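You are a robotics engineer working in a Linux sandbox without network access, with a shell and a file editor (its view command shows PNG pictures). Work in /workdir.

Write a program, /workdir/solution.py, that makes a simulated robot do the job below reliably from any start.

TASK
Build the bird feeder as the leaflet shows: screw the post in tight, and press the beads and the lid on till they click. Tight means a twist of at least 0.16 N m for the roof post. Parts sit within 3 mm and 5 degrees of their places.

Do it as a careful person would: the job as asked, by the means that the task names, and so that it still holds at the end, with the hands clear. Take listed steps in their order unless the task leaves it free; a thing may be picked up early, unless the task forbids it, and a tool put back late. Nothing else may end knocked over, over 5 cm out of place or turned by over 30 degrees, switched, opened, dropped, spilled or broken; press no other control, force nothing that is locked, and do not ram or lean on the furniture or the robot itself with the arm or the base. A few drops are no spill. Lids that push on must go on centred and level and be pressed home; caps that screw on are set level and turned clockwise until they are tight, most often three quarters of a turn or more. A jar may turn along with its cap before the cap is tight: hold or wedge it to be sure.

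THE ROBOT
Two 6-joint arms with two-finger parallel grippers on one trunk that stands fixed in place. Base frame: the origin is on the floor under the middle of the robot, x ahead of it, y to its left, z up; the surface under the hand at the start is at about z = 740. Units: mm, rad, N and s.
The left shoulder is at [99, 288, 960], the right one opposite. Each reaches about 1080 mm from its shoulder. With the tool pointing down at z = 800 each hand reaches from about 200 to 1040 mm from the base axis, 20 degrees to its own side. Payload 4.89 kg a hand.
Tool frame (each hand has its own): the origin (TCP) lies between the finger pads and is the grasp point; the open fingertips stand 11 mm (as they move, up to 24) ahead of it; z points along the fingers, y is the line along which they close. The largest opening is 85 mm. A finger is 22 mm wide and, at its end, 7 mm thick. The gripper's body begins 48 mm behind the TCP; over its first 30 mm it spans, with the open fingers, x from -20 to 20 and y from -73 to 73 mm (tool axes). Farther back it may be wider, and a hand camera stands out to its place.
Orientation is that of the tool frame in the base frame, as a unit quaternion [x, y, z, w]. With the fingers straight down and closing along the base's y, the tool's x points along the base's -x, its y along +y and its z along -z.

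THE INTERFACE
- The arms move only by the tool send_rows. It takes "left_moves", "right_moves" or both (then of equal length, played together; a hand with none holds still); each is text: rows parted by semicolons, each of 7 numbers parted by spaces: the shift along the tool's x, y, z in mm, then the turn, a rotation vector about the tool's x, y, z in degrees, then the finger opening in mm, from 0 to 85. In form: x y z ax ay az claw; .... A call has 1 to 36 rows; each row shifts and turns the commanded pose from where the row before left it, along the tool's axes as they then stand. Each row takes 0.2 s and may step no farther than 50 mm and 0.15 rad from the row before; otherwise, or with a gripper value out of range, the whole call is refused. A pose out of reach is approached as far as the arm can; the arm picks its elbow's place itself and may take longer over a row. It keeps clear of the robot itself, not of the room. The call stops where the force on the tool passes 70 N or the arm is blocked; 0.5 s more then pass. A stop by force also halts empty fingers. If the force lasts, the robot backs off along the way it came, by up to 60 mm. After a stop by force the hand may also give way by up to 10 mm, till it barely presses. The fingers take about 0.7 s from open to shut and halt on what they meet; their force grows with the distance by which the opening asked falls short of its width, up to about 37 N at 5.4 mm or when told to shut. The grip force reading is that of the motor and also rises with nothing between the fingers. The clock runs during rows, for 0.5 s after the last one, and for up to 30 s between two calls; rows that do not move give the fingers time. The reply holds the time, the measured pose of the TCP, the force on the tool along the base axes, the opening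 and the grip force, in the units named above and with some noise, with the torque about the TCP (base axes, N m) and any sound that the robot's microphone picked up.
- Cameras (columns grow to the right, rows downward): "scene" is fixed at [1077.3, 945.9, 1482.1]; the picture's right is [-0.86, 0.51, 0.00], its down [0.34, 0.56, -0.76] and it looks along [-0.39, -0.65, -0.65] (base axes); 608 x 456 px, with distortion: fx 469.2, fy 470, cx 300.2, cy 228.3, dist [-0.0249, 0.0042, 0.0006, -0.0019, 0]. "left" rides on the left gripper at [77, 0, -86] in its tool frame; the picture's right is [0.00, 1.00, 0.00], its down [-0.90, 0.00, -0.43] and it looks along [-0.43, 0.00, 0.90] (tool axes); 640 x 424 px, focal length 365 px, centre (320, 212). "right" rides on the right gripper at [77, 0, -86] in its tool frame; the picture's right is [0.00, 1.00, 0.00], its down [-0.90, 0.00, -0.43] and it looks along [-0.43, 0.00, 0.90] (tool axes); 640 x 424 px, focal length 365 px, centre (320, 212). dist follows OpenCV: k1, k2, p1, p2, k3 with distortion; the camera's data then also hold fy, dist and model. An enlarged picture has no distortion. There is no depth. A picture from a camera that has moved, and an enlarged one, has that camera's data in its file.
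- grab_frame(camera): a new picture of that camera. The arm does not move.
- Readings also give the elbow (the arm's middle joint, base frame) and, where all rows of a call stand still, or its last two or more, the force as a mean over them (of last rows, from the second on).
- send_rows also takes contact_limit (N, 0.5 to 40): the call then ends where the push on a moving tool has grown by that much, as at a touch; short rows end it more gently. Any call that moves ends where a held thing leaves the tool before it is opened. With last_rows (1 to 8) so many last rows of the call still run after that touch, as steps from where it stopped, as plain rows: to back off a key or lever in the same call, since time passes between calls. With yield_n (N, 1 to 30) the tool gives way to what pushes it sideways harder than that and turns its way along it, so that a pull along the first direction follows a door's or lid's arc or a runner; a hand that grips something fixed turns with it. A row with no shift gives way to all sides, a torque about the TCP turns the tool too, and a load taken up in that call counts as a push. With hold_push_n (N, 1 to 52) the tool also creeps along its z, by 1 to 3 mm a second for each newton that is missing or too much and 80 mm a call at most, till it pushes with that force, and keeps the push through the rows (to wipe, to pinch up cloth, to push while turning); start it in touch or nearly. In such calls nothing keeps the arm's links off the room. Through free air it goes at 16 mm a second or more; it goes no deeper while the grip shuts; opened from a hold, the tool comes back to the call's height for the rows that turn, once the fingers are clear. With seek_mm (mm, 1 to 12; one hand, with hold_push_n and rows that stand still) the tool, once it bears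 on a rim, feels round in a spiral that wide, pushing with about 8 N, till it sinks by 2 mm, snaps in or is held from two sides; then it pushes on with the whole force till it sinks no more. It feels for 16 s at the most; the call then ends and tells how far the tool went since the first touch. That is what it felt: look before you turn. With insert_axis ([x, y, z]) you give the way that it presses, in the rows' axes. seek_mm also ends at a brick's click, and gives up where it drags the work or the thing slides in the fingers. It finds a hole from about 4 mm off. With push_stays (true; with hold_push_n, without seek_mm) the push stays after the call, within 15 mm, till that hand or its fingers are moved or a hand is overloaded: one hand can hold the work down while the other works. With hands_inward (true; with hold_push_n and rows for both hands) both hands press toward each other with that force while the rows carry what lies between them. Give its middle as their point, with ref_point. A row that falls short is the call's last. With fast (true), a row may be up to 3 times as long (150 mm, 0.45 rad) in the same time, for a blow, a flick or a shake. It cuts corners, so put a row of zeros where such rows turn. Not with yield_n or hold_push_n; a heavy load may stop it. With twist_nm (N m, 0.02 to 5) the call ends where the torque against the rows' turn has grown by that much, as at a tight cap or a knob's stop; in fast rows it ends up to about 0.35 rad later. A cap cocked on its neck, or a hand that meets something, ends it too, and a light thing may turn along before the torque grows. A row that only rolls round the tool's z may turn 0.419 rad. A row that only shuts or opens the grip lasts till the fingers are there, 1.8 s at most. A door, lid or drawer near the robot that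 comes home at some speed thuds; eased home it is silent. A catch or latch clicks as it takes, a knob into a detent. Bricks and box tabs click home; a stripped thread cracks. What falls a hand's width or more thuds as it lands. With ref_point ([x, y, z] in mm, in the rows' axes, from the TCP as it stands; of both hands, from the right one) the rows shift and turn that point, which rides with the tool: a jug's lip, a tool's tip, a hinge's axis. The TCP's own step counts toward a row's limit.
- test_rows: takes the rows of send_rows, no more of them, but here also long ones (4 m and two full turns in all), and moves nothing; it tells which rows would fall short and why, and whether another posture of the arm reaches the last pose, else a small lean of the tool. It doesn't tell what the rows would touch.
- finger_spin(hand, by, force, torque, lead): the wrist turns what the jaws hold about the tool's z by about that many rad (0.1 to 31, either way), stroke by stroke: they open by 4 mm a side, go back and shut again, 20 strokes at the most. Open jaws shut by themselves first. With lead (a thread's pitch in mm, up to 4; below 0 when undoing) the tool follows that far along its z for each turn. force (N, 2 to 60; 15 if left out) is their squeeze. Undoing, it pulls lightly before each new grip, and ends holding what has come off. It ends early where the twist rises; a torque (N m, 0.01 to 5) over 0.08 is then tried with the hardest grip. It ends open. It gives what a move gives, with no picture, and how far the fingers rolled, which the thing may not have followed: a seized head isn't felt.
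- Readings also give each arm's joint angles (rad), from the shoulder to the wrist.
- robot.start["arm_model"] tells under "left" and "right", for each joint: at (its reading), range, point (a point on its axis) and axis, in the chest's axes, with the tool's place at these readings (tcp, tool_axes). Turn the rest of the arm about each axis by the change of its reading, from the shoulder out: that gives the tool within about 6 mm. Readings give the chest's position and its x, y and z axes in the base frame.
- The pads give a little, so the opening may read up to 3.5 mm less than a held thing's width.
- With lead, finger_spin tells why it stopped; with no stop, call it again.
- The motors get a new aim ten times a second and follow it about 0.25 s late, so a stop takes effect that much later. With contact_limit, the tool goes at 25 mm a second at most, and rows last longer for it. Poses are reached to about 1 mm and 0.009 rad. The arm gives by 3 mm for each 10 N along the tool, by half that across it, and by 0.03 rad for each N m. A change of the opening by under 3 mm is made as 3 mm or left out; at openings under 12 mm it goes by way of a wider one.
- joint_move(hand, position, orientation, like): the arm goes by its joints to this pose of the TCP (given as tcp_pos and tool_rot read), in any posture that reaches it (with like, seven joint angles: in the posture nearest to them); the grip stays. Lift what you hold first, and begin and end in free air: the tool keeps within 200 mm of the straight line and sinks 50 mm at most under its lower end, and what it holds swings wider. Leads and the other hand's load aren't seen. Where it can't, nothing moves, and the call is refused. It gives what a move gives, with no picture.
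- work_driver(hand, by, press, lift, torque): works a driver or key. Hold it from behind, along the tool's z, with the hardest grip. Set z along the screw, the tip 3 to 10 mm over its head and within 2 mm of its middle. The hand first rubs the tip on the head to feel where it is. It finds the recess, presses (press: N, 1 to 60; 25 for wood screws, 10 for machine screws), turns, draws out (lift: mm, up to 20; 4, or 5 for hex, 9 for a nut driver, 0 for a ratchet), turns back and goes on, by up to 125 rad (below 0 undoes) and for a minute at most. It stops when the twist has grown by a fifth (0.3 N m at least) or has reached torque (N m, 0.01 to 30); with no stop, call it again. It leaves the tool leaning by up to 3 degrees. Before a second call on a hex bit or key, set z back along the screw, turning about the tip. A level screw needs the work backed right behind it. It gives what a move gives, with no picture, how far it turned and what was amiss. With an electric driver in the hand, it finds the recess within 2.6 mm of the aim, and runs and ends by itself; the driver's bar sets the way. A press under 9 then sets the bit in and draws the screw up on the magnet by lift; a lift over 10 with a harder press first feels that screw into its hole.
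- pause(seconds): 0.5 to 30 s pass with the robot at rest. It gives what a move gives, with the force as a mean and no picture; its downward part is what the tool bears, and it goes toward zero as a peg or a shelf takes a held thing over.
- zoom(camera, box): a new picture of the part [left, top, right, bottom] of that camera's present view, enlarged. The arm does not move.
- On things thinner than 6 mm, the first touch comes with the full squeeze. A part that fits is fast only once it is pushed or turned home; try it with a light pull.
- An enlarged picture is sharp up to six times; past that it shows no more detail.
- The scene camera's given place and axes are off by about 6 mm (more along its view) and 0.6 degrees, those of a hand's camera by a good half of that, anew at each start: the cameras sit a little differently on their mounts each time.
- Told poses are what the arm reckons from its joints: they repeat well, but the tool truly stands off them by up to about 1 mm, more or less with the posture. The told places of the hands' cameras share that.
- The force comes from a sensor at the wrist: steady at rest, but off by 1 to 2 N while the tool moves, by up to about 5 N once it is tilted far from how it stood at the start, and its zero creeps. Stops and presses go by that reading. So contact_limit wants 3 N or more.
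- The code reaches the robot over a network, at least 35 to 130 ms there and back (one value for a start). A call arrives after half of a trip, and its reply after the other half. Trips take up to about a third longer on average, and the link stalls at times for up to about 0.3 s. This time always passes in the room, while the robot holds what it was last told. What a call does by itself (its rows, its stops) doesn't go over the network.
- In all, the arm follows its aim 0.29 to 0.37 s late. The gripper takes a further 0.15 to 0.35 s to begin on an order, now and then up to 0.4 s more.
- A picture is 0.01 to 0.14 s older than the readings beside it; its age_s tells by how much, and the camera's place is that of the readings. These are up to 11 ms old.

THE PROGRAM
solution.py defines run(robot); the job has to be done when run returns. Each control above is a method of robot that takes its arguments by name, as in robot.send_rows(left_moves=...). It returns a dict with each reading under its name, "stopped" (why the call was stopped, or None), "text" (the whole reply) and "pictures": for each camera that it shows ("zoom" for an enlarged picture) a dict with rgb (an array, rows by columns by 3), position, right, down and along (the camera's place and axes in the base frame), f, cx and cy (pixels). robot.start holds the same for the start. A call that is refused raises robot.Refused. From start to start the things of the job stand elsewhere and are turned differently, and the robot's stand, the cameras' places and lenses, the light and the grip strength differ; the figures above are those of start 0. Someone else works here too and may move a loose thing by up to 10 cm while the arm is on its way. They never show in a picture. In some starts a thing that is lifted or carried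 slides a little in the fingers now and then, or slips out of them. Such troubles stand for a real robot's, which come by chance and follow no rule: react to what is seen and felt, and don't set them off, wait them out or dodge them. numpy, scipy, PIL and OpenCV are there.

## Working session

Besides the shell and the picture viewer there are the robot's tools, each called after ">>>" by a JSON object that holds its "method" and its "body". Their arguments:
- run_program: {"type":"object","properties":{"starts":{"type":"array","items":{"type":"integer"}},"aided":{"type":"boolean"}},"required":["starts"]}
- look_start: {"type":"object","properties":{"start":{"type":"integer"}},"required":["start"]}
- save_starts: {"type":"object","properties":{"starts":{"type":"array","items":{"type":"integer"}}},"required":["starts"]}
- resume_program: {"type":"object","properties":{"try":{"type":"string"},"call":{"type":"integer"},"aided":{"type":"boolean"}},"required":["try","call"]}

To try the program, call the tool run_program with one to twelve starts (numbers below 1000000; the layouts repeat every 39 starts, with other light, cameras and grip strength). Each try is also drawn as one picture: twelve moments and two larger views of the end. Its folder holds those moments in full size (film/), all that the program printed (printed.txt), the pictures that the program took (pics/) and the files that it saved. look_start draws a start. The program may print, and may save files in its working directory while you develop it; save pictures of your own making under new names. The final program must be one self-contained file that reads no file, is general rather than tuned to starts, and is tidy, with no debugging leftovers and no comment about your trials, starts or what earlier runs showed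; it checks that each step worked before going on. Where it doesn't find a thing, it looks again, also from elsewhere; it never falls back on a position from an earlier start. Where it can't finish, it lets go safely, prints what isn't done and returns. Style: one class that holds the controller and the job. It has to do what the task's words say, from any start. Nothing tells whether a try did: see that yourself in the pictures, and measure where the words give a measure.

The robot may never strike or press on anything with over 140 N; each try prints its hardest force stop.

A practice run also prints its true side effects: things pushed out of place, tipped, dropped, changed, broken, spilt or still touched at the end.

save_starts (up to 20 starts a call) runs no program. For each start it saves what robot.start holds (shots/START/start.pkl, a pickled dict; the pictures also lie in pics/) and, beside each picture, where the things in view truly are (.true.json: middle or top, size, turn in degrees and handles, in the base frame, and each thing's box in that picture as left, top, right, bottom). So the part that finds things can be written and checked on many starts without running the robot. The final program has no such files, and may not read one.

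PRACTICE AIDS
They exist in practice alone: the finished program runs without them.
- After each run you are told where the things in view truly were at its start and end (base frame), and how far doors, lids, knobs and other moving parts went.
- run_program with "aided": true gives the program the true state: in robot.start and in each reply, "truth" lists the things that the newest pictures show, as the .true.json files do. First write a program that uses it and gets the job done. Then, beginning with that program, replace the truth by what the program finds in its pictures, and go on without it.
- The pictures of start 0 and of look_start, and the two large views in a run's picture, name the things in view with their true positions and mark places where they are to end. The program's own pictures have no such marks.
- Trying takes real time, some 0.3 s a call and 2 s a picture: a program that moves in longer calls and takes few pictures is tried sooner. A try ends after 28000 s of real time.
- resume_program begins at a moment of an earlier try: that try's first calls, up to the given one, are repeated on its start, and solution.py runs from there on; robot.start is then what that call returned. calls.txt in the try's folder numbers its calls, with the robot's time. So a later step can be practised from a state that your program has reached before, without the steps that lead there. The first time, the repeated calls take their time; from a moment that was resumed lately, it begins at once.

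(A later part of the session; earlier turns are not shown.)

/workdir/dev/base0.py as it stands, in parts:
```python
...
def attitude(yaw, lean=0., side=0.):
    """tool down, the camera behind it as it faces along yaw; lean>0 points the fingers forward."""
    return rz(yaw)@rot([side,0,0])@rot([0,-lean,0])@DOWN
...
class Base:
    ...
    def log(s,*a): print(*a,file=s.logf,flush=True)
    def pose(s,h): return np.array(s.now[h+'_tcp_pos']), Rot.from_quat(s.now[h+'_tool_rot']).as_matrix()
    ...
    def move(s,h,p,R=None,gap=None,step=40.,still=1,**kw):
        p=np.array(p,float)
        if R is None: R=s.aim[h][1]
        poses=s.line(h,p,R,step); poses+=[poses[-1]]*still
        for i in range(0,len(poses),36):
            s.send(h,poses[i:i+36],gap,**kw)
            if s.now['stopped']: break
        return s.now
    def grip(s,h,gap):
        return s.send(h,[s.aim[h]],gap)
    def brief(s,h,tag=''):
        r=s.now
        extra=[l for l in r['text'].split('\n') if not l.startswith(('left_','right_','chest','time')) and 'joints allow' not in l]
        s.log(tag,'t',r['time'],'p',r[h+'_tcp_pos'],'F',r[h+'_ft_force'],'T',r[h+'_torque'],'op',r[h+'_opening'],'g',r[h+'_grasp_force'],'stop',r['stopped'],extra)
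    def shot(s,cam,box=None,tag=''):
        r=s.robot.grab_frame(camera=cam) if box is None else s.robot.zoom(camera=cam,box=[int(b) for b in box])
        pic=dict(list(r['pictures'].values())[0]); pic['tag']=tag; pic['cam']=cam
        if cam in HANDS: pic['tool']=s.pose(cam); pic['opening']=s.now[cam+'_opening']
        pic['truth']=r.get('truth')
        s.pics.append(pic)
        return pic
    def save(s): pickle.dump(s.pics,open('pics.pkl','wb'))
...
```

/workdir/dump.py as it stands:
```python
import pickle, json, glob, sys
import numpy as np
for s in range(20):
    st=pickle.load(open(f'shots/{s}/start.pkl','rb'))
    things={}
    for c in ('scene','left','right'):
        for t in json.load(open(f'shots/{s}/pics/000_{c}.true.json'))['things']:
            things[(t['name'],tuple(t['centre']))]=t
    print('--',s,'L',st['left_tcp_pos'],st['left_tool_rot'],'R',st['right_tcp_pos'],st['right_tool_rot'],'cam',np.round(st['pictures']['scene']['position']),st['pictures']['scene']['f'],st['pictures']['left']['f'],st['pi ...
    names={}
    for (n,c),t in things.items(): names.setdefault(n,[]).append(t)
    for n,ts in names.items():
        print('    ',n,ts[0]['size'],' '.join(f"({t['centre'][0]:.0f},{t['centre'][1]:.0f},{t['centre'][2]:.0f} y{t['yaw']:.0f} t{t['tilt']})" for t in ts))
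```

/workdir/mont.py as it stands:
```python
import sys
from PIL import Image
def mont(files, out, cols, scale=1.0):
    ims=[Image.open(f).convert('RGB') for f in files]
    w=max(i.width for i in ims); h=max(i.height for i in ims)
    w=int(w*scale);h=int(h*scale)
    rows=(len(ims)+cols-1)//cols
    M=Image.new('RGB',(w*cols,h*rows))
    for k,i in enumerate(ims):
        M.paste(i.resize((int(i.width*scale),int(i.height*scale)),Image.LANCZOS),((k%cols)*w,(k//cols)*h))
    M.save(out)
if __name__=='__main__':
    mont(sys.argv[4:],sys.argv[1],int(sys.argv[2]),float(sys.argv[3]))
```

```bash
cd /workdir; python3 dump.py 2>&1 | cut -c1-260 | head -150
```

```text
-- 0 L [585.3, 436.4, 1032.2] [0.0, 1.0, 0.0, -0.001] R [552.1, -95.5, 1055.7] [-0.001, 1.0, 0.001, 0.0] cam [1077.  946. 1482.] 469.2 364.8 (424, 640, 3) [0.1, -0.1, 960.0]
     feeder board [210.0, 150.0, 80.0] (702,127,780 y-167 t0)
     seed cup [48.0, 48.0, 46.0] (770,387,763 y-22 t0) (821,440,763 y-36 t0)
     thread spool [26.0, 26.0, 28.0] (641,292,754 y-41 t0) (516,215,754 y68 t0) (441,200,754 y45 t0) (337,-18,754 y114 t0)
     long rail [202.0, 18.0, 12.0] (575,-10,746 y-42 t0) (468,33,746 y138 t0)
     short rail [142.0, 18.0, 12.0] (520,-86,746 y-44 t0) (533,-202,746 y131 t0)
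     roof post [32.0, 32.0, 135.0] (894,547,754 y170 t91)
     wooden bead [22.0, 22.0, 22.0] (666,341,751 y-152 t0) (598,337,751 y77 t0) (728,332,751 y153 t0) (472,105,751 y69 t0)
-- 1 L [501.4, 360.6, 1074.5] [0.0, 1.0, -0.001, 0.0] R [541.2, -146.9, 1078.6] [0.0, 1.0, 0.0, 0.0] cam [ 127.  103. 1668.] 482.6 364.8 (424, 640, 3) [-0.0, 0.3, 960.0]
     feeder board [210.0, 150.0, 80.0] (685,145,780 y-135 t0)
     seed cup [48.0, 48.0, 46.0] (692,357,763 y-167 t0) (848,458,763 y-149 t0)
     thread spool [26.0, 26.0, 28.0] (808,89,754 y112 t0) (597,237,754 y-118 t0) (410,-67,754 y-177 t0) (508,226,754 y124 t0)
     long rail [202.0, 18.0, 12.0] (567,13,746 y-38 t0) (541,-40,746 y-46 t0)
     short rail [142.0, 18.0, 12.0] (433,3,746 y136 t0) (564,-190,746 y-59 t0)
     roof post [32.0, 32.0, 135.0] (528,274,807 y48 t0)
     wooden bead [22.0, 22.0, 22.0] (873,177,751 y39 t0) (445,112,751 y105 t0) (848,228,751 y-153 t0) (322,57,751 y-155 t0)
-- 2 L [600.2, 336.8, 1100.2] [0.0, 1.0, 0.0, 0.0] R [547.2, -121.6, 1036.0] [0.0, 1.0, 0.0, 0.0] cam [  52.  108. 1593.] 495.8 364.8 (424, 640, 3) [-0.1, -0.0, 959.7]
     feeder board [210.0, 150.0, 80.0] (657,93,780 y-52 t0)
     seed cup [48.0, 48.0, 46.0] (723,384,763 y130 t0) (889,561,763 y123 t0)
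     thread spool [26.0, 26.0, 28.0] (718,215,754 y52 t0) (563,308,754 y-107 t0) (453,147,754 y29 t0) (565,-118,754 y-138 t0)
     long rail [202.0, 18.0, 12.0] (582,-4,746 y-46 t0) (500,21,746 y138 t0)
     short rail [142.0, 18.0, 12.0] (465,-60,746 y-6 t0) (581,-200,746 y-46 t0)
     roof post [32.0, 32.0, 135.0] (667,258,807 y-111 t0)
     wooden bead [22.0, 22.0, 22.0] (802,218,751 y168 t0) (764,298,751 y54 t0) (373,91,751 y-139 t0) (310,2,751 y110 t0)
-- 3 L [530.9, 583.8, 1068.7] [0.0, 1.0, 0.0, 0.0] R [553.2, -87.7, 1089.4] [-0.001, 1.0, 0.0, 0.0] cam [ 980. 1154. 1406.] 496.4 364.8 (424, 640, 3) [-0.3, -0.0, 960.0]
     feeder board [210.0, 150.0, 80.0] (753,216,780 y-135 t0)
     seed cup [48.0, 48.0, 46.0] (962,463,763 y-106 t0) (995,555,763 y-22 t0)
     thread spool [26.0, 26.0, 28.0] (544,293,754 y-56 t0) (491,98,754 y44 t0) (424,129,754 y-46 t0) (633,314,754 y84 t0)
     long rail [202.0, 18.0, 12.0] (664,48,746 y-44 t0) (679,97,746 y-47 t0)
     short rail [142.0, 18.0, 12.0] (630,-15,746 y140 t0) (458,16,746 y-27 t0)
     roof post [32.0, 32.0, 135.0] (865,159,754 y-70 t91)
     wooden bead [22.0, 22.0, 22.0] (953,307,751 y-32 t0) (664,348,751 y39 t0) (503,202,751 y88 t0) (826,437,751 y72 t0)
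-- 4 L [495.3, 345.0, 1036.5] [0.0, 1.0, 0.0, 0.0] R [555.2, -79.5, 1048.3] [0.0, 1.0, 0.001, 0.0] cam [ 965.  830. 1614.] 453.0 364.8 (424, 640, 3) [-0.1, -0.1, 959.8]
     feeder board [210.0, 150.0, 80.0] (723,135,780 y122 t0)
     seed cup [48.0, 48.0, 46.0] (728,332,763 y128 t0) (788,298,763 y44 t0)
     thread spool [26.0, 26.0, 28.0] (478,134,754 y-21 t0) (378,119,754 y-66 t0) (492,3,754 y-36 t0) (416,74,754 y169 t0)
     long rail [202.0, 18.0, 12.0] (621,30,746 y-36 t0) (579,-17,746 y-44 t0)
     short rail [142.0, 18.0, 12.0] (386,1,746 y108 t0) (491,-146,746 y-12 t0)
     roof post [32.0, 32.0, 135.0] (866,532,754 y-11 t91)
     wooden bead [22.0, 22.0, 22.0] (613,255,751 y-9 t0) (834,267,751 y-24 t0) (786,447,751 y-17 t0) (855,179,751 y-137 t0)
-- 5 L [496.7, 476.0, 1063.9] [-0.001, 1.0, 0.0, 0.001] R [560.2, -3.9, 1047.6] [0.0, 1.0, 0.0, 0.0] cam [ 925.  974. 1418.] 484.2 364.8 (424, 640, 3) [0.1, 0.1, 959.9]
     feeder board [210.0, 150.0, 80.0] (695,212,780 y-133 t0)
     seed cup [48.0, 48.0, 46.0] (836,552,763 y-127 t0) (775,505,763 y121 t0)
     thread spool [26.0, 26.0, 28.0] (563,245,754 y-36 t0) (731,88,754 y68 t0) (547,-84,754 y142 t0) (301,80,754 y-125 t0)
     long rail [202.0, 18.0, 12.0] (524,129,746 y128 t0) (548,39,746 y-45 t0)
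     short rail [142.0, 18.0, 12.0] (639,-152,746 y173 t0) (408,61,746 y-37 t0)
     roof post [32.0, 32.0, 135.0] (642,462,754 y-179 t91)
     wooden bead [22.0, 22.0, 22.0] (585,374,751 y-96 t0) (506,276,751 y89 t0) (591,312,751 y-70 t0) (389,227,751 y151 t0)
-- 6 L [604.2, 402.9, 998.6] [0.0, 1.0, 0.0, 0.0] R [533.3, -172.0, 1013.7] [0.001, 1.0, 0.0, -0.001] cam [-123. -132. 1874.] 596.4 364.8 (424, 640, 3) [-0.0, -0.1, 960.0]
     feeder board [210.0, 150.0, 80.0] (718,180,780 y-135 t0)
     seed cup [48.0, 48.0, 46.0] (721,479,763 y-138 t0) (847,555,763 y175 t0)
     thread spool [26.0, 26.0, 28.0] (666,302,754 y-51 t0) (554,-2,754 y-136 t0) (412,-47,754 y129 t0) (464,-5,754 y-108 t0)
     long rail [202.0, 18.0, 12.0] (759,52,746 y51 t0) (366,108,746 y-126 t0)
     short rail [142.0, 18.0, 12.0] (557,-95,746 y125 t0) (518,123,746 y85 t0)
     roof post [32.0, 32.0, 135.0] (829,305,754 y-156 t91)
     wooden bead [22.0, 22.0, 22.0] (923,168,751 y80 t0) (542,255,751 y80 t0) (590,302,751 y53 t0) (630,5,751 y-5 t0)
-- 7 L [599.8, 409.6, 1103.0] [0.0, 1.0, 0.0, 0.0] R [556.7, -66.3, 1016.4] [0.0, 1.0, 0.0, 0.0] cam [ 105.   30. 1619.] 455.4 364.8 (424, 640, 3) [0.1, 0.0, 959.8]
     feeder board [210.0, 150.0, 80.0] (666,148,780 y-26 t0)
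     seed cup [48.0, 48.0, 46.0] (689,385,763 y-154 t0) (895,518,763 y88 t0)
     thread spool [26.0, 26.0, 28.0] (515,84,754 y-118 t0) (313,-1,754 y-106 t0) (452,12,754 y-38 t0) (428,79,754 y72 t0)
     long rail [202.0, 18.0, 12.0] (651,-39,746 y-52 t0) (614,-86,746 y-47 t0)
     short rail [142.0, 18.0, 12.0] (522,-118,746 y135 t0) (400,-77,746 y-63 t0)
     roof post [32.0, 32.0, 135.0] (581,310,807 y-164 t0)
     wooden bead [22.0, 22.0, 22.0] (759,344,751 y109 t0) (470,198,751 y84 t0) (402,129,751 y53 t0) (475,125,751 y48 t0)
-- 8 L [641.9, 340.3, 1009.6] [-0.001, 1.0, 0.0, 0.0] R [548.7, -113.6, 1061.2] [0.0, 1.0, 0.0, 0.0] cam [   4.  119. 1675.] 557.9 364.8 (424, 640, 3) [0.0, -0.1, 960.2]
     feeder board [210.0, 150.0, 80.0] (695,133,780 y-132 t0)
     seed cup [48.0, 48.0, 46.0] (767,392,763 y-82 t0) (841,510,763 y-33 t0)
     thread spool [26.0, 26.0, 28.0] (695,368,754 y21 t0) (357,56,754 y173 t0) (459,197,754 y20 t0) (395,106,754 y-91 t0)
     long rail [202.0, 18.0, 12.0] (407,22,746 y-131 t0) (575,-45,746 y-49 t0)
     short rail [142.0, 18.0, 12.0] (537,-72,746 y-41 t0) (508,-112,746 y-43 t0)
     roof post [32.0, 32.0, 135.0] (541,166,807 y135 t0)
     wooden bead [22.0, 22.0, 22.0] (840,98,751 y42 t0) (594,191,751 y151 t0) (591,280,751 y102 t0) (653,-18,751 y48 t0)
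-- 9 L [680.5, 373.0, 997.4] [0.0, 1.0, 0.0, 0.0] R [603.5, -143.2, 1009.2] [-0.001, 1.0, 0.0, 0.001] cam [ 766.  944. 1546.] 540.5 364.8 (424, 640, 3) [0.1, 0.1, 960.1]
     feeder board [210.0, 150.0, 80.0] (719,154,780 y52 t0)
     seed cup [48.0, 48.0, 46.0] (969,452,763 y-80 t0) (809,534,763 y-20 t0)
     thread spool [26.0, 26.0, 28.0] (343,-19,754 y37 t0) (460,182,754 y-56 t0) (648,249,754 y46 t0) (400,90,754 y176 t0)
     long rail [202.0, 18.0, 12.0] (539,53,746 y137 t0) (574,-59,746 y-47 t0)
     short rail [142.0, 18.0, 12.0] (523,-74,746 y-53 t0) (589,-233,746 y-14 t0)
     roof post [32.0, 32.0, 135.0] (582,256,807 y-50 t0)
     wooden bead [22.0, 22.0, 22.0] (546,104,751 y-44 t0) (792,456,751 y-83 t0) (758,403,751 y-150 t0) (380,11,751 y37 t0)
-- 10 L [631.6, 450.4, 1049.7] [-0.001, 1.0, 0.0, 0.001] R [549.5, -108.1, 1090.1] [-0.001, 1.0, 0.001, 0.0] cam [  76.   44. 1586.] 456.0 364.8 (424, 640, 3) [-0.1, 0.2, 960.1]
     feeder board [210.0, 150.0, 80.0] (653,178,780 y49 t0)
     seed cup [48.0, 48.0, 46.0] (713,389,763 y51 t0) (903,476,763 y163 t0)
     thread spool [26.0, 26.0, 28.0] (409,-46,754 y-2 t0) (464,34,754 y81 t0) (502,195,754 y-102 t0) (317,36,754 y-174 t0)
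     long rail [202.0, 18.0, 12.0] (794,112,746 y-154 t0) (649,-58,746 y-29 t0)
     short rail [142.0, 18.0, 12.0] (559,-146,746 y138 t0) (513,3,746 y41 t0)
     roof post [32.0, 32.0, 135.0] (806,488,754 y-48 t91)
     wooden bead [22.0, 22.0, 22.0] (499,95,751 y-49 t0) (609,359,751 y126 t0) (833,254,751 y173 t0) (566,268,751 y16 t0)
-- 11 L [678.7, 361.3, 1083.6] [-0.001, 1.0, -0.001, 0.0] R [538.7, -154.9, 1077.6] [0.0, 1.0, 0.0, 0.0] cam [ 833.  941. 1593.] 551.7 364.8 (424, 640, 3) [0.1, -0.2, 959.8]
     feeder board [210.0, 150.0, 80.0] (675,161,780 y17 t0)
     seed cup [48.0, 48.0, 46.0] (717,431,763 y-119 t0) (914,189,763 y125 t0)
     thread spool [26.0, 26.0, 28.0] (442,71,754 y73 t0) (387,46,754 y168 t0) (320,54,754 y-42 t0) (501,-207,754 y-110 t0)
     long rail [202.0, 18.0, 12.0] (571,37,746 y-42 t0) (552,-37,746 y-39 t0)
     short rail [142.0, 18.0, 12.0] (530,-92,746 y-45 t0) (501,-131,746 y-41 t0)
     roof post [32.0, 32.0, 135.0] (792,324,754 y19 t91)
     wooden bead [22.0, 22.0, 22.0] (573,299,751 y-132 t0) (813,460,751 y22 t0) (378,142,751 y49 t0) (339,-11,751 y-59 t0)
-- 12 L [509.7, 360.2, 1015.2] [0.0, 1.0, 0.0, 0.0] R [624.8, -219.5, 1068.4] [0.0, 1.0, 0.0, -0.001] cam [ 934.  989. 1370.] 555.2 364.8 (424, 640, 3) [0.1, 0.1, 960.0]
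     feeder board [210.0, 150.0, 80.0] (682,145,780 y-135 t0)
     seed cup [48.0, 48.0, 46.0] (738,318,763 y60 t0) (681,429,763 y-10 t0)
     thread spool [26.0, 26.0, 28.0] (610,-92,754 y39 t0) (588,268,754 y-77 t0) (383,136,754 y-178 t0) (517,101,754 y-49 t0)
     long rail [202.0, 18.0, 12.0] (724,-1,746 y58 t0) (519,32,746 y-45 t0)
     short rail [142.0, 18.0, 12.0] (534,-94,746 y-50 t0) (482,-173,746 y-45 t0)
     roof post [32.0, 32.0, 135.0] (872,133,754 y-57 t91)
     wooden bead [22.0, 22.0, 22.0] (631,307,751 y-124 t0) (767,498,751 y-112 t0) (558,182,751 y-134 t0) (457,-30,751 y-149 t0)
-- 13 L [497.2, 467.9, 1007.3] [0.0, 1.0, 0.0, 0.0] R [558.8, 47.5, 1030.0] [0.002, 1.0, 0.0, 0.0] cam [ 801.  925. 1731.] 543.1 364.8 (424, 640, 3) [0.1, -0.1, 959.9]
     feeder board [210.0, 150.0, 80.0] (662,190,780 y-133 t0)
     seed cup [48.0, 48.0, 46.0] (767,390,763 y-36 t0) (844,549,763 y2 t0)
     thread spool [26.0, 26.0, 28.0] (550,299,754 y-33 t0) (305,74,754 y-78 t0) (459,158,754 y-41 t0) (451,-18,754 y-6 t0)
     long rail [202.0, 18.0, 12.0] (587,78,746 y-45 t0) (792,134,746 y44 t0)
     short rail [142.0, 18.0, 12.0] (424,120,746 y-53 t0) (542,-14,746 y-45 t0)
     roof post [32.0, 32.0, 135.0] (685,504,752 y63 t88)
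     wooden bead [22.0, 22.0, 22.0] (765,571,751 y-100 t0) (630,325,751 y174 t0) (572,36,751 y9 t0) (595,418,751 y-74 t0)
-- 14 L [584.3, 148.9, 1026.3] [0.0, 1.0, 0.0, 0.0] R [601.6, -442.0, 1087.8] [-0.001, 1.0, -0.001, 0.001] cam [ 581.  676. 1373.] 485.3 364.8 (424, 640, 3) [0.0, -0.1, 960.0]
     feeder board [210.0, 150.0, 80.0] (894,-122,780 y-82 t0)
     seed cup [48.0, 48.0, 46.0] (648,-12,763 y-177 t0) (695,81,763 y-58 t0)
     thread spool [26.0, 26.0, 28.0] (741,-206,754 y-47 t0) (887,-462,754 y120 t0) (740,-137,754 y98 t0) (823,-447,754 y89 t0)
     long rail [202.0, 18.0, 12.0] (661,-314,746 y91 t0) (908,-338,746 y-7 t0)
     short rail [142.0, 18.0, 12.0] (942,-398,746 y-4 t0) (988,-475,746 y-27 t0)
     roof post [32.0, 32.0, 135.0] (742,190,754 y63 t91)
     wooden bead [22.0, 22.0, 22.0] (783,294,751 y73 t0) (734,-338,751 y24 t0) (769,-422,751 y31 t0) (688,-160,751 y154 t0)
-- 15 L [536.3, 484.1, 1001.7] [0.001, 1.0, 0.0, -0.001] R [556.5, -66.6, 1040.2] [0.0, 1.0, 0.0, 0.0] cam [1079. 1255. 1622.] 596.4 364.8 (424, 640, 3) [0.1, -0.2, 960.0]
     feeder board [210.0, 150.0, 80.0] (788,256,780 y-34 t0)
     seed cup [48.0, 48.0, 46.0] (885,511,763 y119 t0) (956,599,763 y132 t0)
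     thread spool [26.0, 26.0, 28.0] (638,166,754 y-104 t0) (529,-2,754 y-180 t0) (547,-76,754 y-51 t0) (392,53,754 y154 t0)
     long rail [202.0, 18.0, 12.0] (631,78,746 y-46 t0) (704,-49,746 y-45 t0)
     short rail [142.0, 18.0, 12.0] (563,84,746 y130 t0) (634,-56,746 y-51 t0)
     roof post [32.0, 32.0, 135.0] (739,434,807 y130 t0)
     wooden bead [22.0, 22.0, 22.0] (824,426,751 y131 t0) (683,140,751 y-72 t0) (436,25,751 y-172 t0) (423,122,751 y-13 t0)
-- 16 L [518.9, 348.6, 1052.7] [-0.001, 1.0, 0.0, 0.0] R [608.7, -47.7, 1009.8] [0.0, 1.0, 0.0, -0.002] cam [1016. 1056. 1462.] 492.8 364.8 (424, 640, 3) [0.0, 0.1, 960.1]
     feeder board [210.0, 150.0, 80.0] (685,221,780 y-137 t0)
     seed cup [48.0, 48.0, 46.0] (782,444,763 y-89 t0) (675,467,763 y-63 t0)
     thread spool [26.0, 26.0, 28.0] (414,56,754 y-139 t0) (541,359,754 y-56 t0) (467,195,754 y163 t0) (625,-143,754 y62 t0)
     long rail [202.0, 18.0, 12.0] (594,85,746 y-55 t0) (558,36,746 y-48 t0)
     short rail [142.0, 18.0, 12.0] (513,-6,746 y121 t0) (312,125,746 y-145 t0)
     roof post [32.0, 32.0, 135.0] (560,302,754 y124 t91)
     wooden bead [22.0, 22.0, 22.0] (881,640,751 y-79 t0) (656,348,751 y44 t0) (468,129,751 y135 t0) (755,353,751 y114 t0)
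-- 17 L [604.0, 527.8, 1002.6] [0.0, 1.0, 0.0, -0.001] R [545.4, -128.9, 1024.4] [-0.001, 1.0, 0.0, 0.0] cam [ 144.  214. 1639.] 534.5 364.8 (424, 640, 3) [-0.2, -0.2, 960.1]
     feeder board [210.0, 150.0, 80.0] (753,216,780 y-135 t0)
     seed cup [48.0, 48.0, 46.0] (790,393,763 y124 t0) (852,487,763 y142 t0)
     thread spool [26.0, 26.0, 28.0] (410,50,754 y-151 t0) (637,280,754 y9 t0) (464,98,754 y-111 t0) (540,195,754 y-85 t0)
     long rail [202.0, 18.0, 12.0] (645,109,746 y-32 t0) (598,66,746 y-46 t0)
     short rail [142.0, 18.0, 12.0] (719,-98,746 y146 t0) (552,9,746 y166 t0)
     roof post [32.0, 32.0, 135.0] (712,432,807 y171 t0)
     wooden bead [22.0, 22.0, 22.0] (552,261,751 y-52 t0) (827,127,751 y-33 t0) (618,353,751 y162 t0) (481,241,751 y-179 t0)
-- 18 L [507.1, 363.3, 1023.4] [0.001, 1.0, 0.0, 0.0] R [558.4, -46.6, 1030.7] [0.0, 1.0, 0.0, 0.0] cam [ 684. 1033. 1568.] 492.6 364.8 (424, 640, 3) [-0.0, 0.0, 960.2]
     feeder board [210.0, 150.0, 80.0] (645,201,780 y-38 t0)
     seed cup [48.0, 48.0, 46.0] (833,525,763 y-133 t0) (932,613,763 y58 t0)
     thread spool [26.0, 26.0, 28.0] (578,-172,754 y-93 t0) (533,-90,754 y127 t0) (415,49,754 y-41 t0) (285,85,754 y-38 t0)
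     long rail [202.0, 18.0, 12.0] (556,93,746 y-46 t0) (398,177,746 y37 t0)
     short rail [142.0, 18.0, 12.0] (798,133,746 y43 t0) (493,33,746 y-40 t0)
```

```bash
cd /workdir; python3 mont.py tmp/a.png 3 1.0 shots/{0,1,2,3,4,5}/pics/000_scene.png; python3 mont.py tmp/b.png 3 1.0 shots/{0,1,2}/pics/000_left.png shots/{0,1,2}/pics/000_right.png; ls pics | head
```

```text
(no output)
```

View /workdir/tmp/a.png

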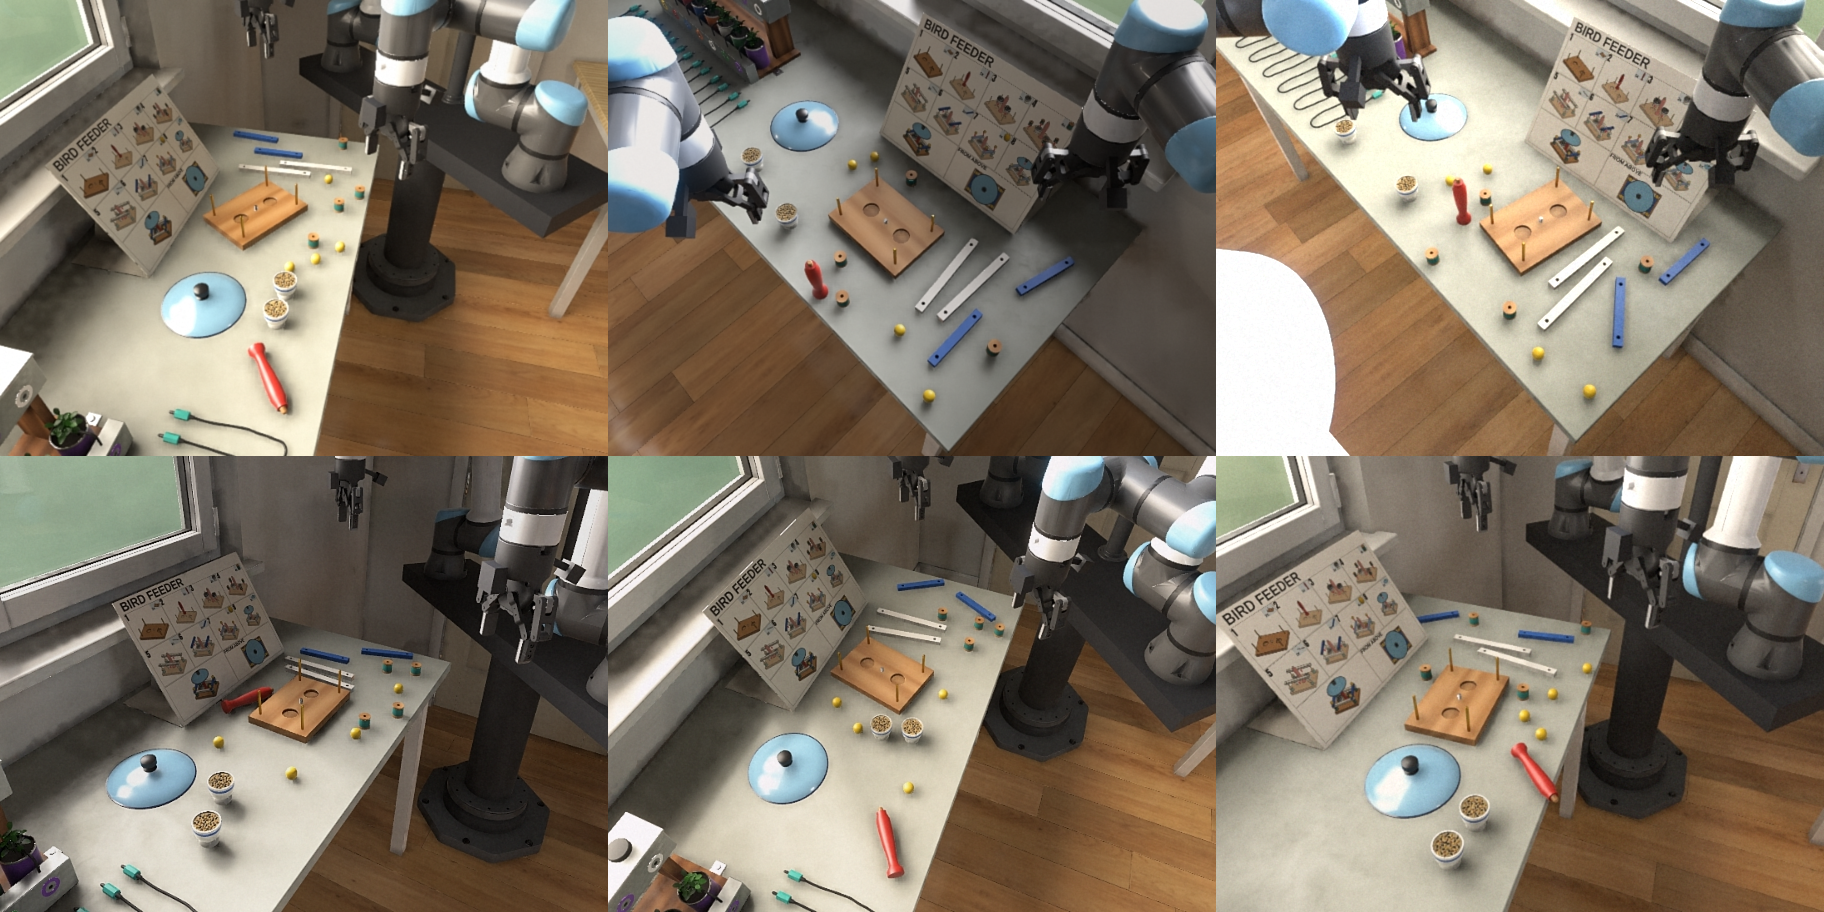

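View /workdir/tmp/b.png

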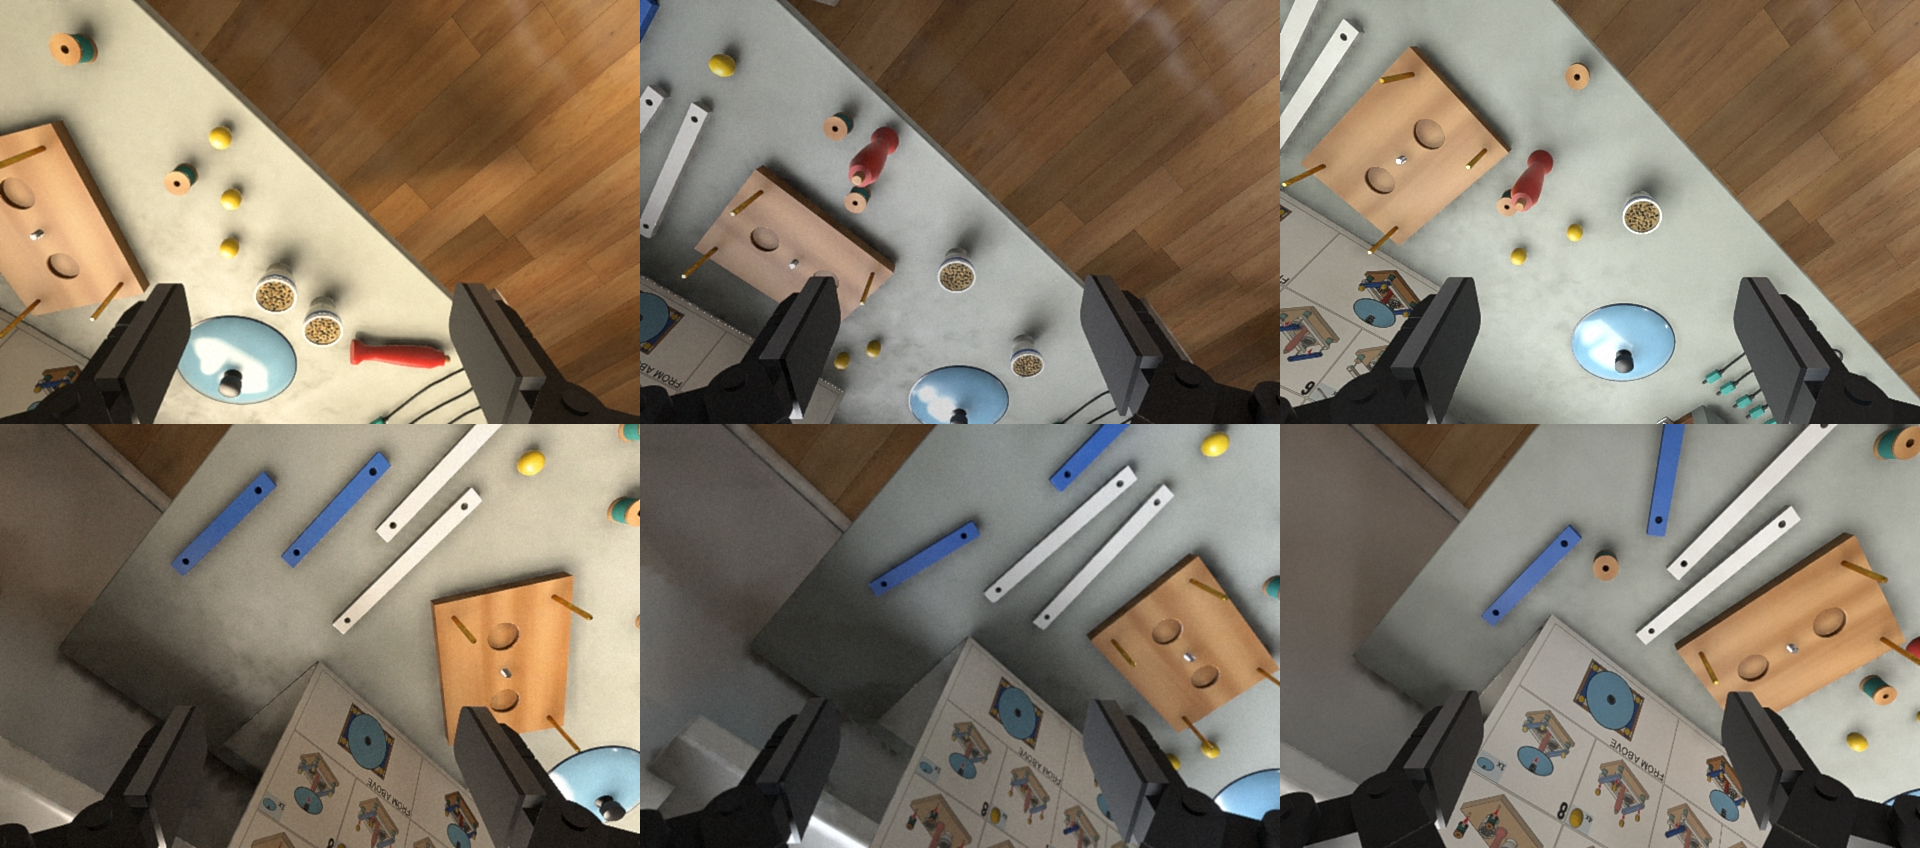

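```bash
cd /workdir; ls runs/012_start17; cut -c1-150 runs/012_start17/calls.txt | head -120; cat runs/012_start17/log.txt | cut -c1-220 | head -70
```

```text
calls.txt
film
film.png
log.txt
pics
pics.pkl
printed.txt
solution.py
1 1.4 s send_rows
2 2.9 s send_rows
3 4.6 s send_rows
4 6.0 s send_rows
5 7.3 s send_rows
6 8.9 s send_rows
7 10.9 s send_rows
8 12.5 s send_rows
9 15.4 s send_rows
10 17.2 s send_rows
11 18.5 s send_rows
12 20.0 s send_rows
13 22.2 s send_rows
14 23.5 s send_rows
15 24.9 s send_rows
16 26.2 s send_rows
17 27.5 s send_rows
18 28.9 s send_rows
19 30.2 s send_rows
20 31.6 s send_rows
21 33.3 s send_rows
22 35.3 s send_rows
23 37.2 s send_rows
24 39.2 s send_rows
25 40.5 s send_rows
26 41.5 s send_rows
27 42.4 s send_rows
28 43.4 s send_rows
29 44.4 s send_rows
30 44.4 s zoom
31 98.0 s finger_spin
32 99.0 s pause
33 99.1 s zoom
34 162.9 s finger_spin
35 164.0 s pause
36 165.5 s send_rows
37 167.5 s send_rows
38 169.8 s send_rows
39 171.2 s send_rows
40 172.8 s send_rows
41 174.3 s send_rows
42 176.2 s send_rows
43 177.6 s send_rows
44 179.5 s send_rows
45 180.9 s send_rows
46 182.4 s send_rows
47 183.8 s send_rows
48 185.1 s send_rows
49 186.5 s send_rows
50 187.8 s send_rows
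51 189.2 s send_rows
52 190.5 s send_rows
53 191.9 s send_rows
54 193.2 s send_rows
55 194.6 s send_rows
56 195.9 s send_rows
57 197.3 s send_rows
58 198.6 s send_rows
59 200.0 s send_rows
60 200.1 s zoom
61 201.8 s send_rows
62 201.9 s zoom
63 203.7 s send_rows
64 205.2 s send_rows
65 207.6 s send_rows
66 208.9 s send_rows
67 210.5 s send_rows
68 211.8 s send_rows
69 213.8 s send_rows
70 215.5 s send_rows
71 217.5 s send_rows
72 218.8 s send_rows
73 220.4 s send_rows
74 221.7 s send_rows
75 223.1 s send_rows
76 224.4 s send_rows
77 225.8 s send_rows
78 227.1 s send_rows
79 228.5 s send_rows
80 229.8 s send_rows
81 231.2 s send_rows
82 232.6 s send_rows
83 233.9 s send_rows
84 235.2 s send_rows
85 236.6 s send_rows
86 237.9 s send_rows
87 238.0 s zoom
88 239.4 s send_rows
89 240.8 s send_rows
90 251.2 s send_rows
91 251.3 s zoom
92 252.7 s send_rows
93 252.7 s zoom
94 254.8 s send_rows
95 256.6 s send_rows
96 258.7 s send_rows
97 260.1 s send_rows
98 261.6 s send_rows
99 263.2 s send_rows
100 265.2 s send_rows
101 267.4 s send_rows
102 269.0 s send_rows
103 270.3 s send_rows
104 270.4 s grab_frame
105 271.8 s send_rows
106 273.1 s send_rows
107 274.5 s send_rows
108 275.8 s send_rows
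109 277.2 s send_rows
110 278.6 s send_rows
111 280.0 s send_rows
112 281.4 s send_rows
113 282.7 s send_rows
114 284.1 s send_rows
115 285.4 s send_rows
116 286.8 s send_rows
117 288.1 s send_rows
118 290.9 s send_rows
119 291.0 s zoom
120 292.3 s send_rows
bead grip t 174.3 p [551.7, 261.0, 768.5] F [0.3, 0.0, 0.4] T [-0.01, 0.04, 0.0] op 21.9 g 31.6 stop None []
over t 180.9 p [651.9, 205.1, 853.5] F [0.5, 0.1, 0.3] T [-0.05, 0.08, -0.01] op 21.9 g 31.8 stop None []
down 2.8 t 182.4 p [651.3, 205.0, 850.8] F [0.6, -0.3, 0.4] T [0.04, 0.09, 0.0] op 21.9 g 31.7 stop None []
down 1.0 t 183.8 p [651.2, 204.9, 849.0] F [0.8, -0.1, 0.5] T [0.01, 0.11, -0.01] op 21.9 g 31.9 stop None []
down -0.1 t 185.1 p [651.0, 204.9, 847.9] F [0.8, 0.1, 0.2] T [-0.01, 0.12, -0.01] op 21.9 g 32.0 stop None []
down -1.6 t 186.5 p [651.5, 204.8, 846.4] F [2.7, 0.4, 1.6] T [-0.04, 0.12, -0.01] op 21.9 g 32.1 stop None []
down -3.2 t 187.8 p [651.7, 204.9, 844.8] F [2.3, 0.3, 0.8] T [-0.06, 0.04, -0.01] op 21.9 g 32.4 stop None []
down -4.5 t 189.2 p [652.0, 204.7, 843.5] F [1.8, 0.2, 0.7] T [0.0, 0.09, -0.01] op 21.9 g 31.3 stop None []
down -6.2 t 190.5 p [651.6, 204.8, 841.8] F [1.9, 0.1, 0.3] T [0.01, 0.12, 0.0] op 21.9 g 31.9 stop None []
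down -8.0 t 191.9 p [651.5, 204.7, 840.0] F [1.0, 0.3, 0.4] T [-0.05, 0.12, -0.01] op 21.9 g 31.6 stop None []
down -8.4 t 193.2 p [651.5, 204.7, 839.6] F [0.6, 0.4, 2.9] T [-0.05, 0.12, -0.01] op 21.9 g 32.1 stop None []
down -8.5 t 194.6 p [651.6, 204.6, 839.5] F [0.5, 0.5, 4.8] T [-0.05, 0.17, -0.02] op 21.9 g 32.0 stop None []
down -8.5 t 195.9 p [651.5, 204.6, 839.5] F [1.6, 0.4, 9.1] T [-0.03, 0.14, -0.02] op 21.9 g 31.5 stop None []
down -8.4 t 197.3 p [652.0, 204.5, 839.6] F [-0.7, 0.7, 11.5] T [-0.03, 0.18, -0.01] op 21.9 g 31.3 stop None []
down -8.7 t 198.6 p [652.1, 204.3, 839.3] F [0.7, 0.7, 14.8] T [-0.06, 0.15, -0.01] op 21.9 g 31.7 stop None []
down -10.3 t 200.0 p [652.1, 204.2, 837.7] F [0.9, 0.5, 14.9] T [-0.02, 0.14, -0.01] op 21.9 g 31.6 stop None []
[([652.0, 204.0, 822.0], -54.0, 0)]
[([651.0, 204.0, 823.0], -54.0, 0)]
bead grip t 211.8 p [617.8, 352.6, 767.8] F [0.5, -0.2, 0.6] T [0.02, 0.07, -0.01] op 21.6 g 31.8 stop None []
over t 218.8 p [786.4, 311.0, 852.6] F [0.3, 0.3, 0.0] T [-0.07, 0.07, -0.01] op 21.6 g 31.7 stop None []
down 1.6 t 220.4 p [786.5, 310.9, 849.6] F [0.5, -0.2, 0.2] T [0.0, 0.07, -0.01] op 21.6 g 32.2 stop None []
down -0.1 t 221.7 p [786.5, 310.9, 847.9] F [0.3, 0.2, 0.5] T [-0.05, 0.05, -0.01] op 21.6 g 31.4 stop None []
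down -0.4 t 223.1 p [786.5, 310.9, 847.6] F [-0.1, 0.1, 3.3] T [-0.01, 0.05, 0.0] op 21.6 g 31.8 stop None []
down -0.4 t 224.4 p [786.6, 310.9, 847.6] F [-0.9, 0.0, 6.9] T [0.01, 0.1, 0.01] op 21.6 g 30.9 stop None []
down -0.5 t 225.8 p [786.7, 310.8, 847.5] F [-1.2, -0.2, 9.0] T [0.01, 0.12, 0.01] op 21.6 g 31.6 stop None []
down -0.9 t 227.1 p [787.0, 310.6, 847.1] F [-0.8, -0.5, 10.0] T [-0.06, 0.11, 0.01] op 21.6 g 31.7 stop None []
down -2.5 t 228.5 p [787.1, 310.1, 845.5] F [0.6, -3.2, 10.6] T [-0.09, 0.06, 0.0] op 21.6 g 31.6 stop None []
down -2.9 t 229.8 p [787.3, 310.0, 845.1] F [0.4, -2.4, 12.8] T [-0.07, 0.06, 0.0] op 21.6 g 32.0 stop None []
down -3.6 t 231.2 p [787.4, 309.7, 844.4] F [0.9, -3.3, 15.3] T [-0.04, 0.1, 0.01] op 21.6 g 32.2 stop None []
down -4.1 t 232.6 p [787.6, 309.4, 843.9] F [0.4, -5.4, 16.0] T [-0.08, 0.11, 0.01] op 21.6 g 31.6 stop None []
down -5.8 t 233.9 p [788.4, 309.0, 842.2] F [0.6, -5.1, 16.2] T [-0.15, 0.14, 0.02] op 21.6 g 31.8 stop None []
down -6.7 t 235.2 p [788.4, 308.9, 841.3] F [3.0, -5.1, 16.9] T [-0.11, 0.07, 0.0] op 21.6 g 31.8 stop None []
down -11.9 t 236.6 p [788.1, 308.9, 836.1] F [5.0, -5.3, 9.9] T [-0.08, 0.06, 0.01] op 21.6 g 32.4 stop None []
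down -12.1 t 237.9 p [788.2, 308.5, 835.9] F [5.0, -5.8, 11.7] T [-0.08, 0.04, 0.01] op 21.6 g 31.7 stop None []
[([652.0, 205.0, 823.0], -54.0, 0), ([791.0, 305.0, 825.0], 161.0, 48)]
touch t 240.8 p [786.3, 311.0, 840.7] F [0.3, -0.1, 0.2] T [0.0, 0.04, 0.0] op 21.6 g 32.2 stop None []
seek t 251.2 p [789.2, 309.7, 781.7] F [0.3, -0.6, 2.1] T [0.05, 0.1, -0.01] op 21.3 g 31.4 stop stopped in row 5 (left hand): it sank and bears again, or is held from two sides; the commanded pose is now the measured on
[([652.0, 210.0, 822.0], -54.0, 0), ([792.0, 306.0, 772.0], -139.0, 90)]
[([652.0, 210.0, 823.0], -54.0, 0), ([792.0, 305.0, 769.0], -140.0, 90)]
lid grip t 263.2 p [954.2, 356.1, 789.7] F [0.6, 0.4, 0.5] T [0.01, 0.08, -0.01] op 29.7 g 31.9 stop None []
over t 270.3 p [752.7, 215.0, 952.7] F [-0.2, 0.1, -0.4] T [-0.03, -0.02, 0.0] op 29.7 g 32.0 stop None []
down 135.0 t 271.8 p [753.1, 215.0, 943.0] F [0.3, -0.1, -0.6] T [0.0, 0.04, -0.01] op 29.7 g 31.9 stop None []
down 134.8 t 273.1 p [753.1, 215.0, 942.8] F [0.1, -0.2, 3.2] T [0.02, 0.02, -0.01] op 29.7 g 31.6 stop None []
down 134.8 t 274.5 p [753.2, 214.9, 942.8] F [-0.5, -0.1, 7.3] T [0.06, 0.04, -0.01] op 29.7 g 32.4 stop None []
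down 134.8 t 275.8 p [753.2, 214.8, 942.8] F [-0.6, 0.2, 9.3] T [0.07, 0.09, -0.01] op 29.7 g 31.8 stop None []
down 134.7 t 277.2 p [753.3, 214.8, 942.7] F [-1.2, 0.0, 11.3] T [0.11, 0.06, -0.01] op 29.7 g 32.5 stop None []
down 134.7 t 278.6 p [753.5, 214.7, 942.7] F [-1.9, 0.4, 14.8] T [0.1, 0.09, -0.01] op 29.7 g 31.5 stop None []
down 134.6 t 280.0 p [753.7, 214.7, 942.6] F [-1.5, -0.1, 16.6] T [0.15, 0.09, -0.01] op 29.7 g 31.8 stop None []
down 134.4 t 281.4 p [753.6, 214.5, 942.4] F [-0.2, -0.3, 20.4] T [0.14, 0.03, -0.01] op 29.7 g 31.6 stop None []
down 133.7 t 282.7 p [754.5, 214.2, 941.7] F [0.1, -0.7, 21.0] T [0.12, 0.0, -0.02] op 29.7 g 31.8 stop None []
down 133.2 t 284.1 p [754.1, 214.5, 941.2] F [1.7, -2.1, 23.0] T [0.11, -0.06, -0.02] op 29.7 g 31.6 stop None []
down 131.5 t 285.4 p [754.6, 214.4, 939.5] F [1.6, -2.2, 23.5] T [0.08, -0.02, -0.02] op 29.7 g 31.8 stop None []
down 130.6 t 286.8 p [754.7, 214.1, 938.6] F [2.2, -1.9, 23.6] T [0.06, -0.12, -0.03] op 29.7 g 31.2 stop None []
down 130.5 t 288.1 p [754.7, 214.3, 938.5] F [1.9, -2.0, 25.6] T [0.09, -0.09, -0.01] op 29.7 g 31.5 stop None []
[([752.0, 221.0, 826.0], 89.0, 0), ([753.0, 209.0, 915.0], -136.0, 14)]
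```

```bash
cd /workdir; cat > solution.py <<'EOF'
import sys; sys.path.insert(0,'/workdir/dev')
from base0 import *
def run(robot):
    robot.start.update(robot.pause(seconds=0.5))
    b=Base(robot); h='left'; b.gap[h]=36
    B=np.array([752.3,215.7,758.])
    def goto(P,R=None,z=1000):
        b.aim[h]=b.pose(h)
        p0=b.aim[h][0]; b.move(h,[*p0[:2],max(z,p0[2])],still=0); b.move(h,[*P[:2],z],R,still=0); b.move(h,P,still=2)
        b.aim[h]=b.pose(h); b.move(h,P,R,still=2)
    def pick(P,z,R,op,tag):
        b.gap[h]=op
        goto([*P[:2],z+30],R); b.move(h,[*P[:2],z],step=15,still=2); b.grip(h,0); b.brief(h,tag+' grip')
        return b.pose(h)[1].T@(np.array([*P[:2],740])-b.pose(h)[0])
    def tr(n): 
        T=b.shot('scene',[200,130,380,315])['truth']; return [(t['name'],t['centre'],t['yaw'],t['tilt']) for t in T if t['name'] in n and np.hypot(*(np.array(t['centre'][:2])-B[:2]))<115]
    p=b.aim[h][0]; R=b.aim[h][1]
    b.move(h,[651.5,204.5,870],R); b.grip(h,0); b.brief(h,'shut'); p=b.aim[h][0]
    for i in range(24):
        b.move(h,p-[0,0,11+i*1.0],R,step=10,still=2); b.brief(h,'down %.1f'%(b.pose(h)[0][2]))
        if 'click' in b.now['text'] or b.now[h+'_ft_force'][2]>40: break
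    b.log(b.now['text']); b.log(list(b.now))
    b.move(h,p,R); b.log(tr(['wooden bead','roof post','feeder board']))
    R=attitude(np.radians(-20),np.radians(0))
    off=pick([954,356],788,R,50,'lid')
    goto([752.3,215.7,758+135+10]-R@off,R); b.brief(h,'over'); p=b.aim[h][0]; b.shot(h)
    for i in range(36):
        b.move(h,p-[0,0,9+i*1.5],R,step=10,still=2); b.brief(h,'down %.1f'%(b.pose(h)[0][2]-48-758))
        if 'click' in b.now['text'] or b.now[h+'_ft_force'][2]>40: break
    b.log(b.now['text'])
    b.grip(h,50); b.log(tr(['pot lid','roof post'])); b.move(h,b.aim[h][0]+[0,0,60])
    b.save()
EOF
```

```text
(no output)
```

>>> {"method": "resume_program", "body": {"try": "012_start17", "call": 61, "aided": true}}

```text
start 17: the program ran to its end; ended at 284 s after 60 calls; force stops 0; side effects: none; picture: runs/013_start17/film.png
truly, at the start (base frame, mm): feeder board middle [753.0, 216.0, 780.0], turned -135.0 degrees; seed cup middle [790.0, 393.0, 763.0], turned 124.0 degrees; seed cup middle [852.0, 487.0, 763.0], turned 142.0 degrees; thread spool middle [410.0, 50.0, 754.0], turned -151.0 degrees; thread spool middle [637.0, 280.0, 754.0], turned 9.0 degrees; thread spool middle [464.0, 98.0, 754.0], turned -111.0 degrees; thread spool middle [540.0, 195.0, 754.0], turned -85.0 degrees; long rail middle [645.0, 109.0, 746.0], turned -32.0 degrees; long rail middle [598.0, 66.0, 746.0], turned -46.0 degrees; short rail middle [719.0, -98.0, 746.0], turned 146.0 degrees; short rail middle [552.0, 9.0, 746.0], turned 166.0 degrees; roof post middle [712.0, 432.0, 807.0], turned 171.0 degrees; wooden bead middle [552.0, 261.0, 751.0], turned -52.0 degrees; wooden bead middle [827.0, 127.0, 751.0], turned -33.0 degrees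; wooden bead middle [618.0, 353.0, 751.0], turned 162.0 degrees; wooden bead middle [481.0, 241.0, 751.0], turned -179.0 degrees
truly, at the end (base frame, mm): feeder board middle [753.0, 215.0, 780.0], turned -141.0 degrees; seed cup middle [790.0, 393.0, 763.0], turned 124.0 degrees; seed cup middle [852.0, 487.0, 763.0], turned 142.0 degrees; thread spool middle [410.0, 50.0, 754.0], turned -151.0 degrees; thread spool middle [464.0, 98.0, 754.0], turned -111.0 degrees; thread spool middle [540.0, 195.0, 754.0], turned -85.0 degrees; long rail middle [645.0, 109.0, 746.0], turned -32.0 degrees; long rail middle [598.0, 66.0, 746.0], turned -46.0 degrees; short rail middle [719.0, -98.0, 746.0], turned 146.0 degrees; short rail middle [552.0, 9.0, 746.0], turned 166.0 degrees; roof post middle [753.0, 215.0, 826.0], turned 89.0 degrees; wooden bead middle [652.0, 204.0, 821.0], turned -54.0 degrees; wooden bead middle [827.0, 127.0, 751.0], turned -33.0 degrees; pot lid middle [753.0, 215.0, 907.0], turned -134.0 degrees; leaflet middle [977.0, 83.0, 873.0], turned -137.0 degrees
```

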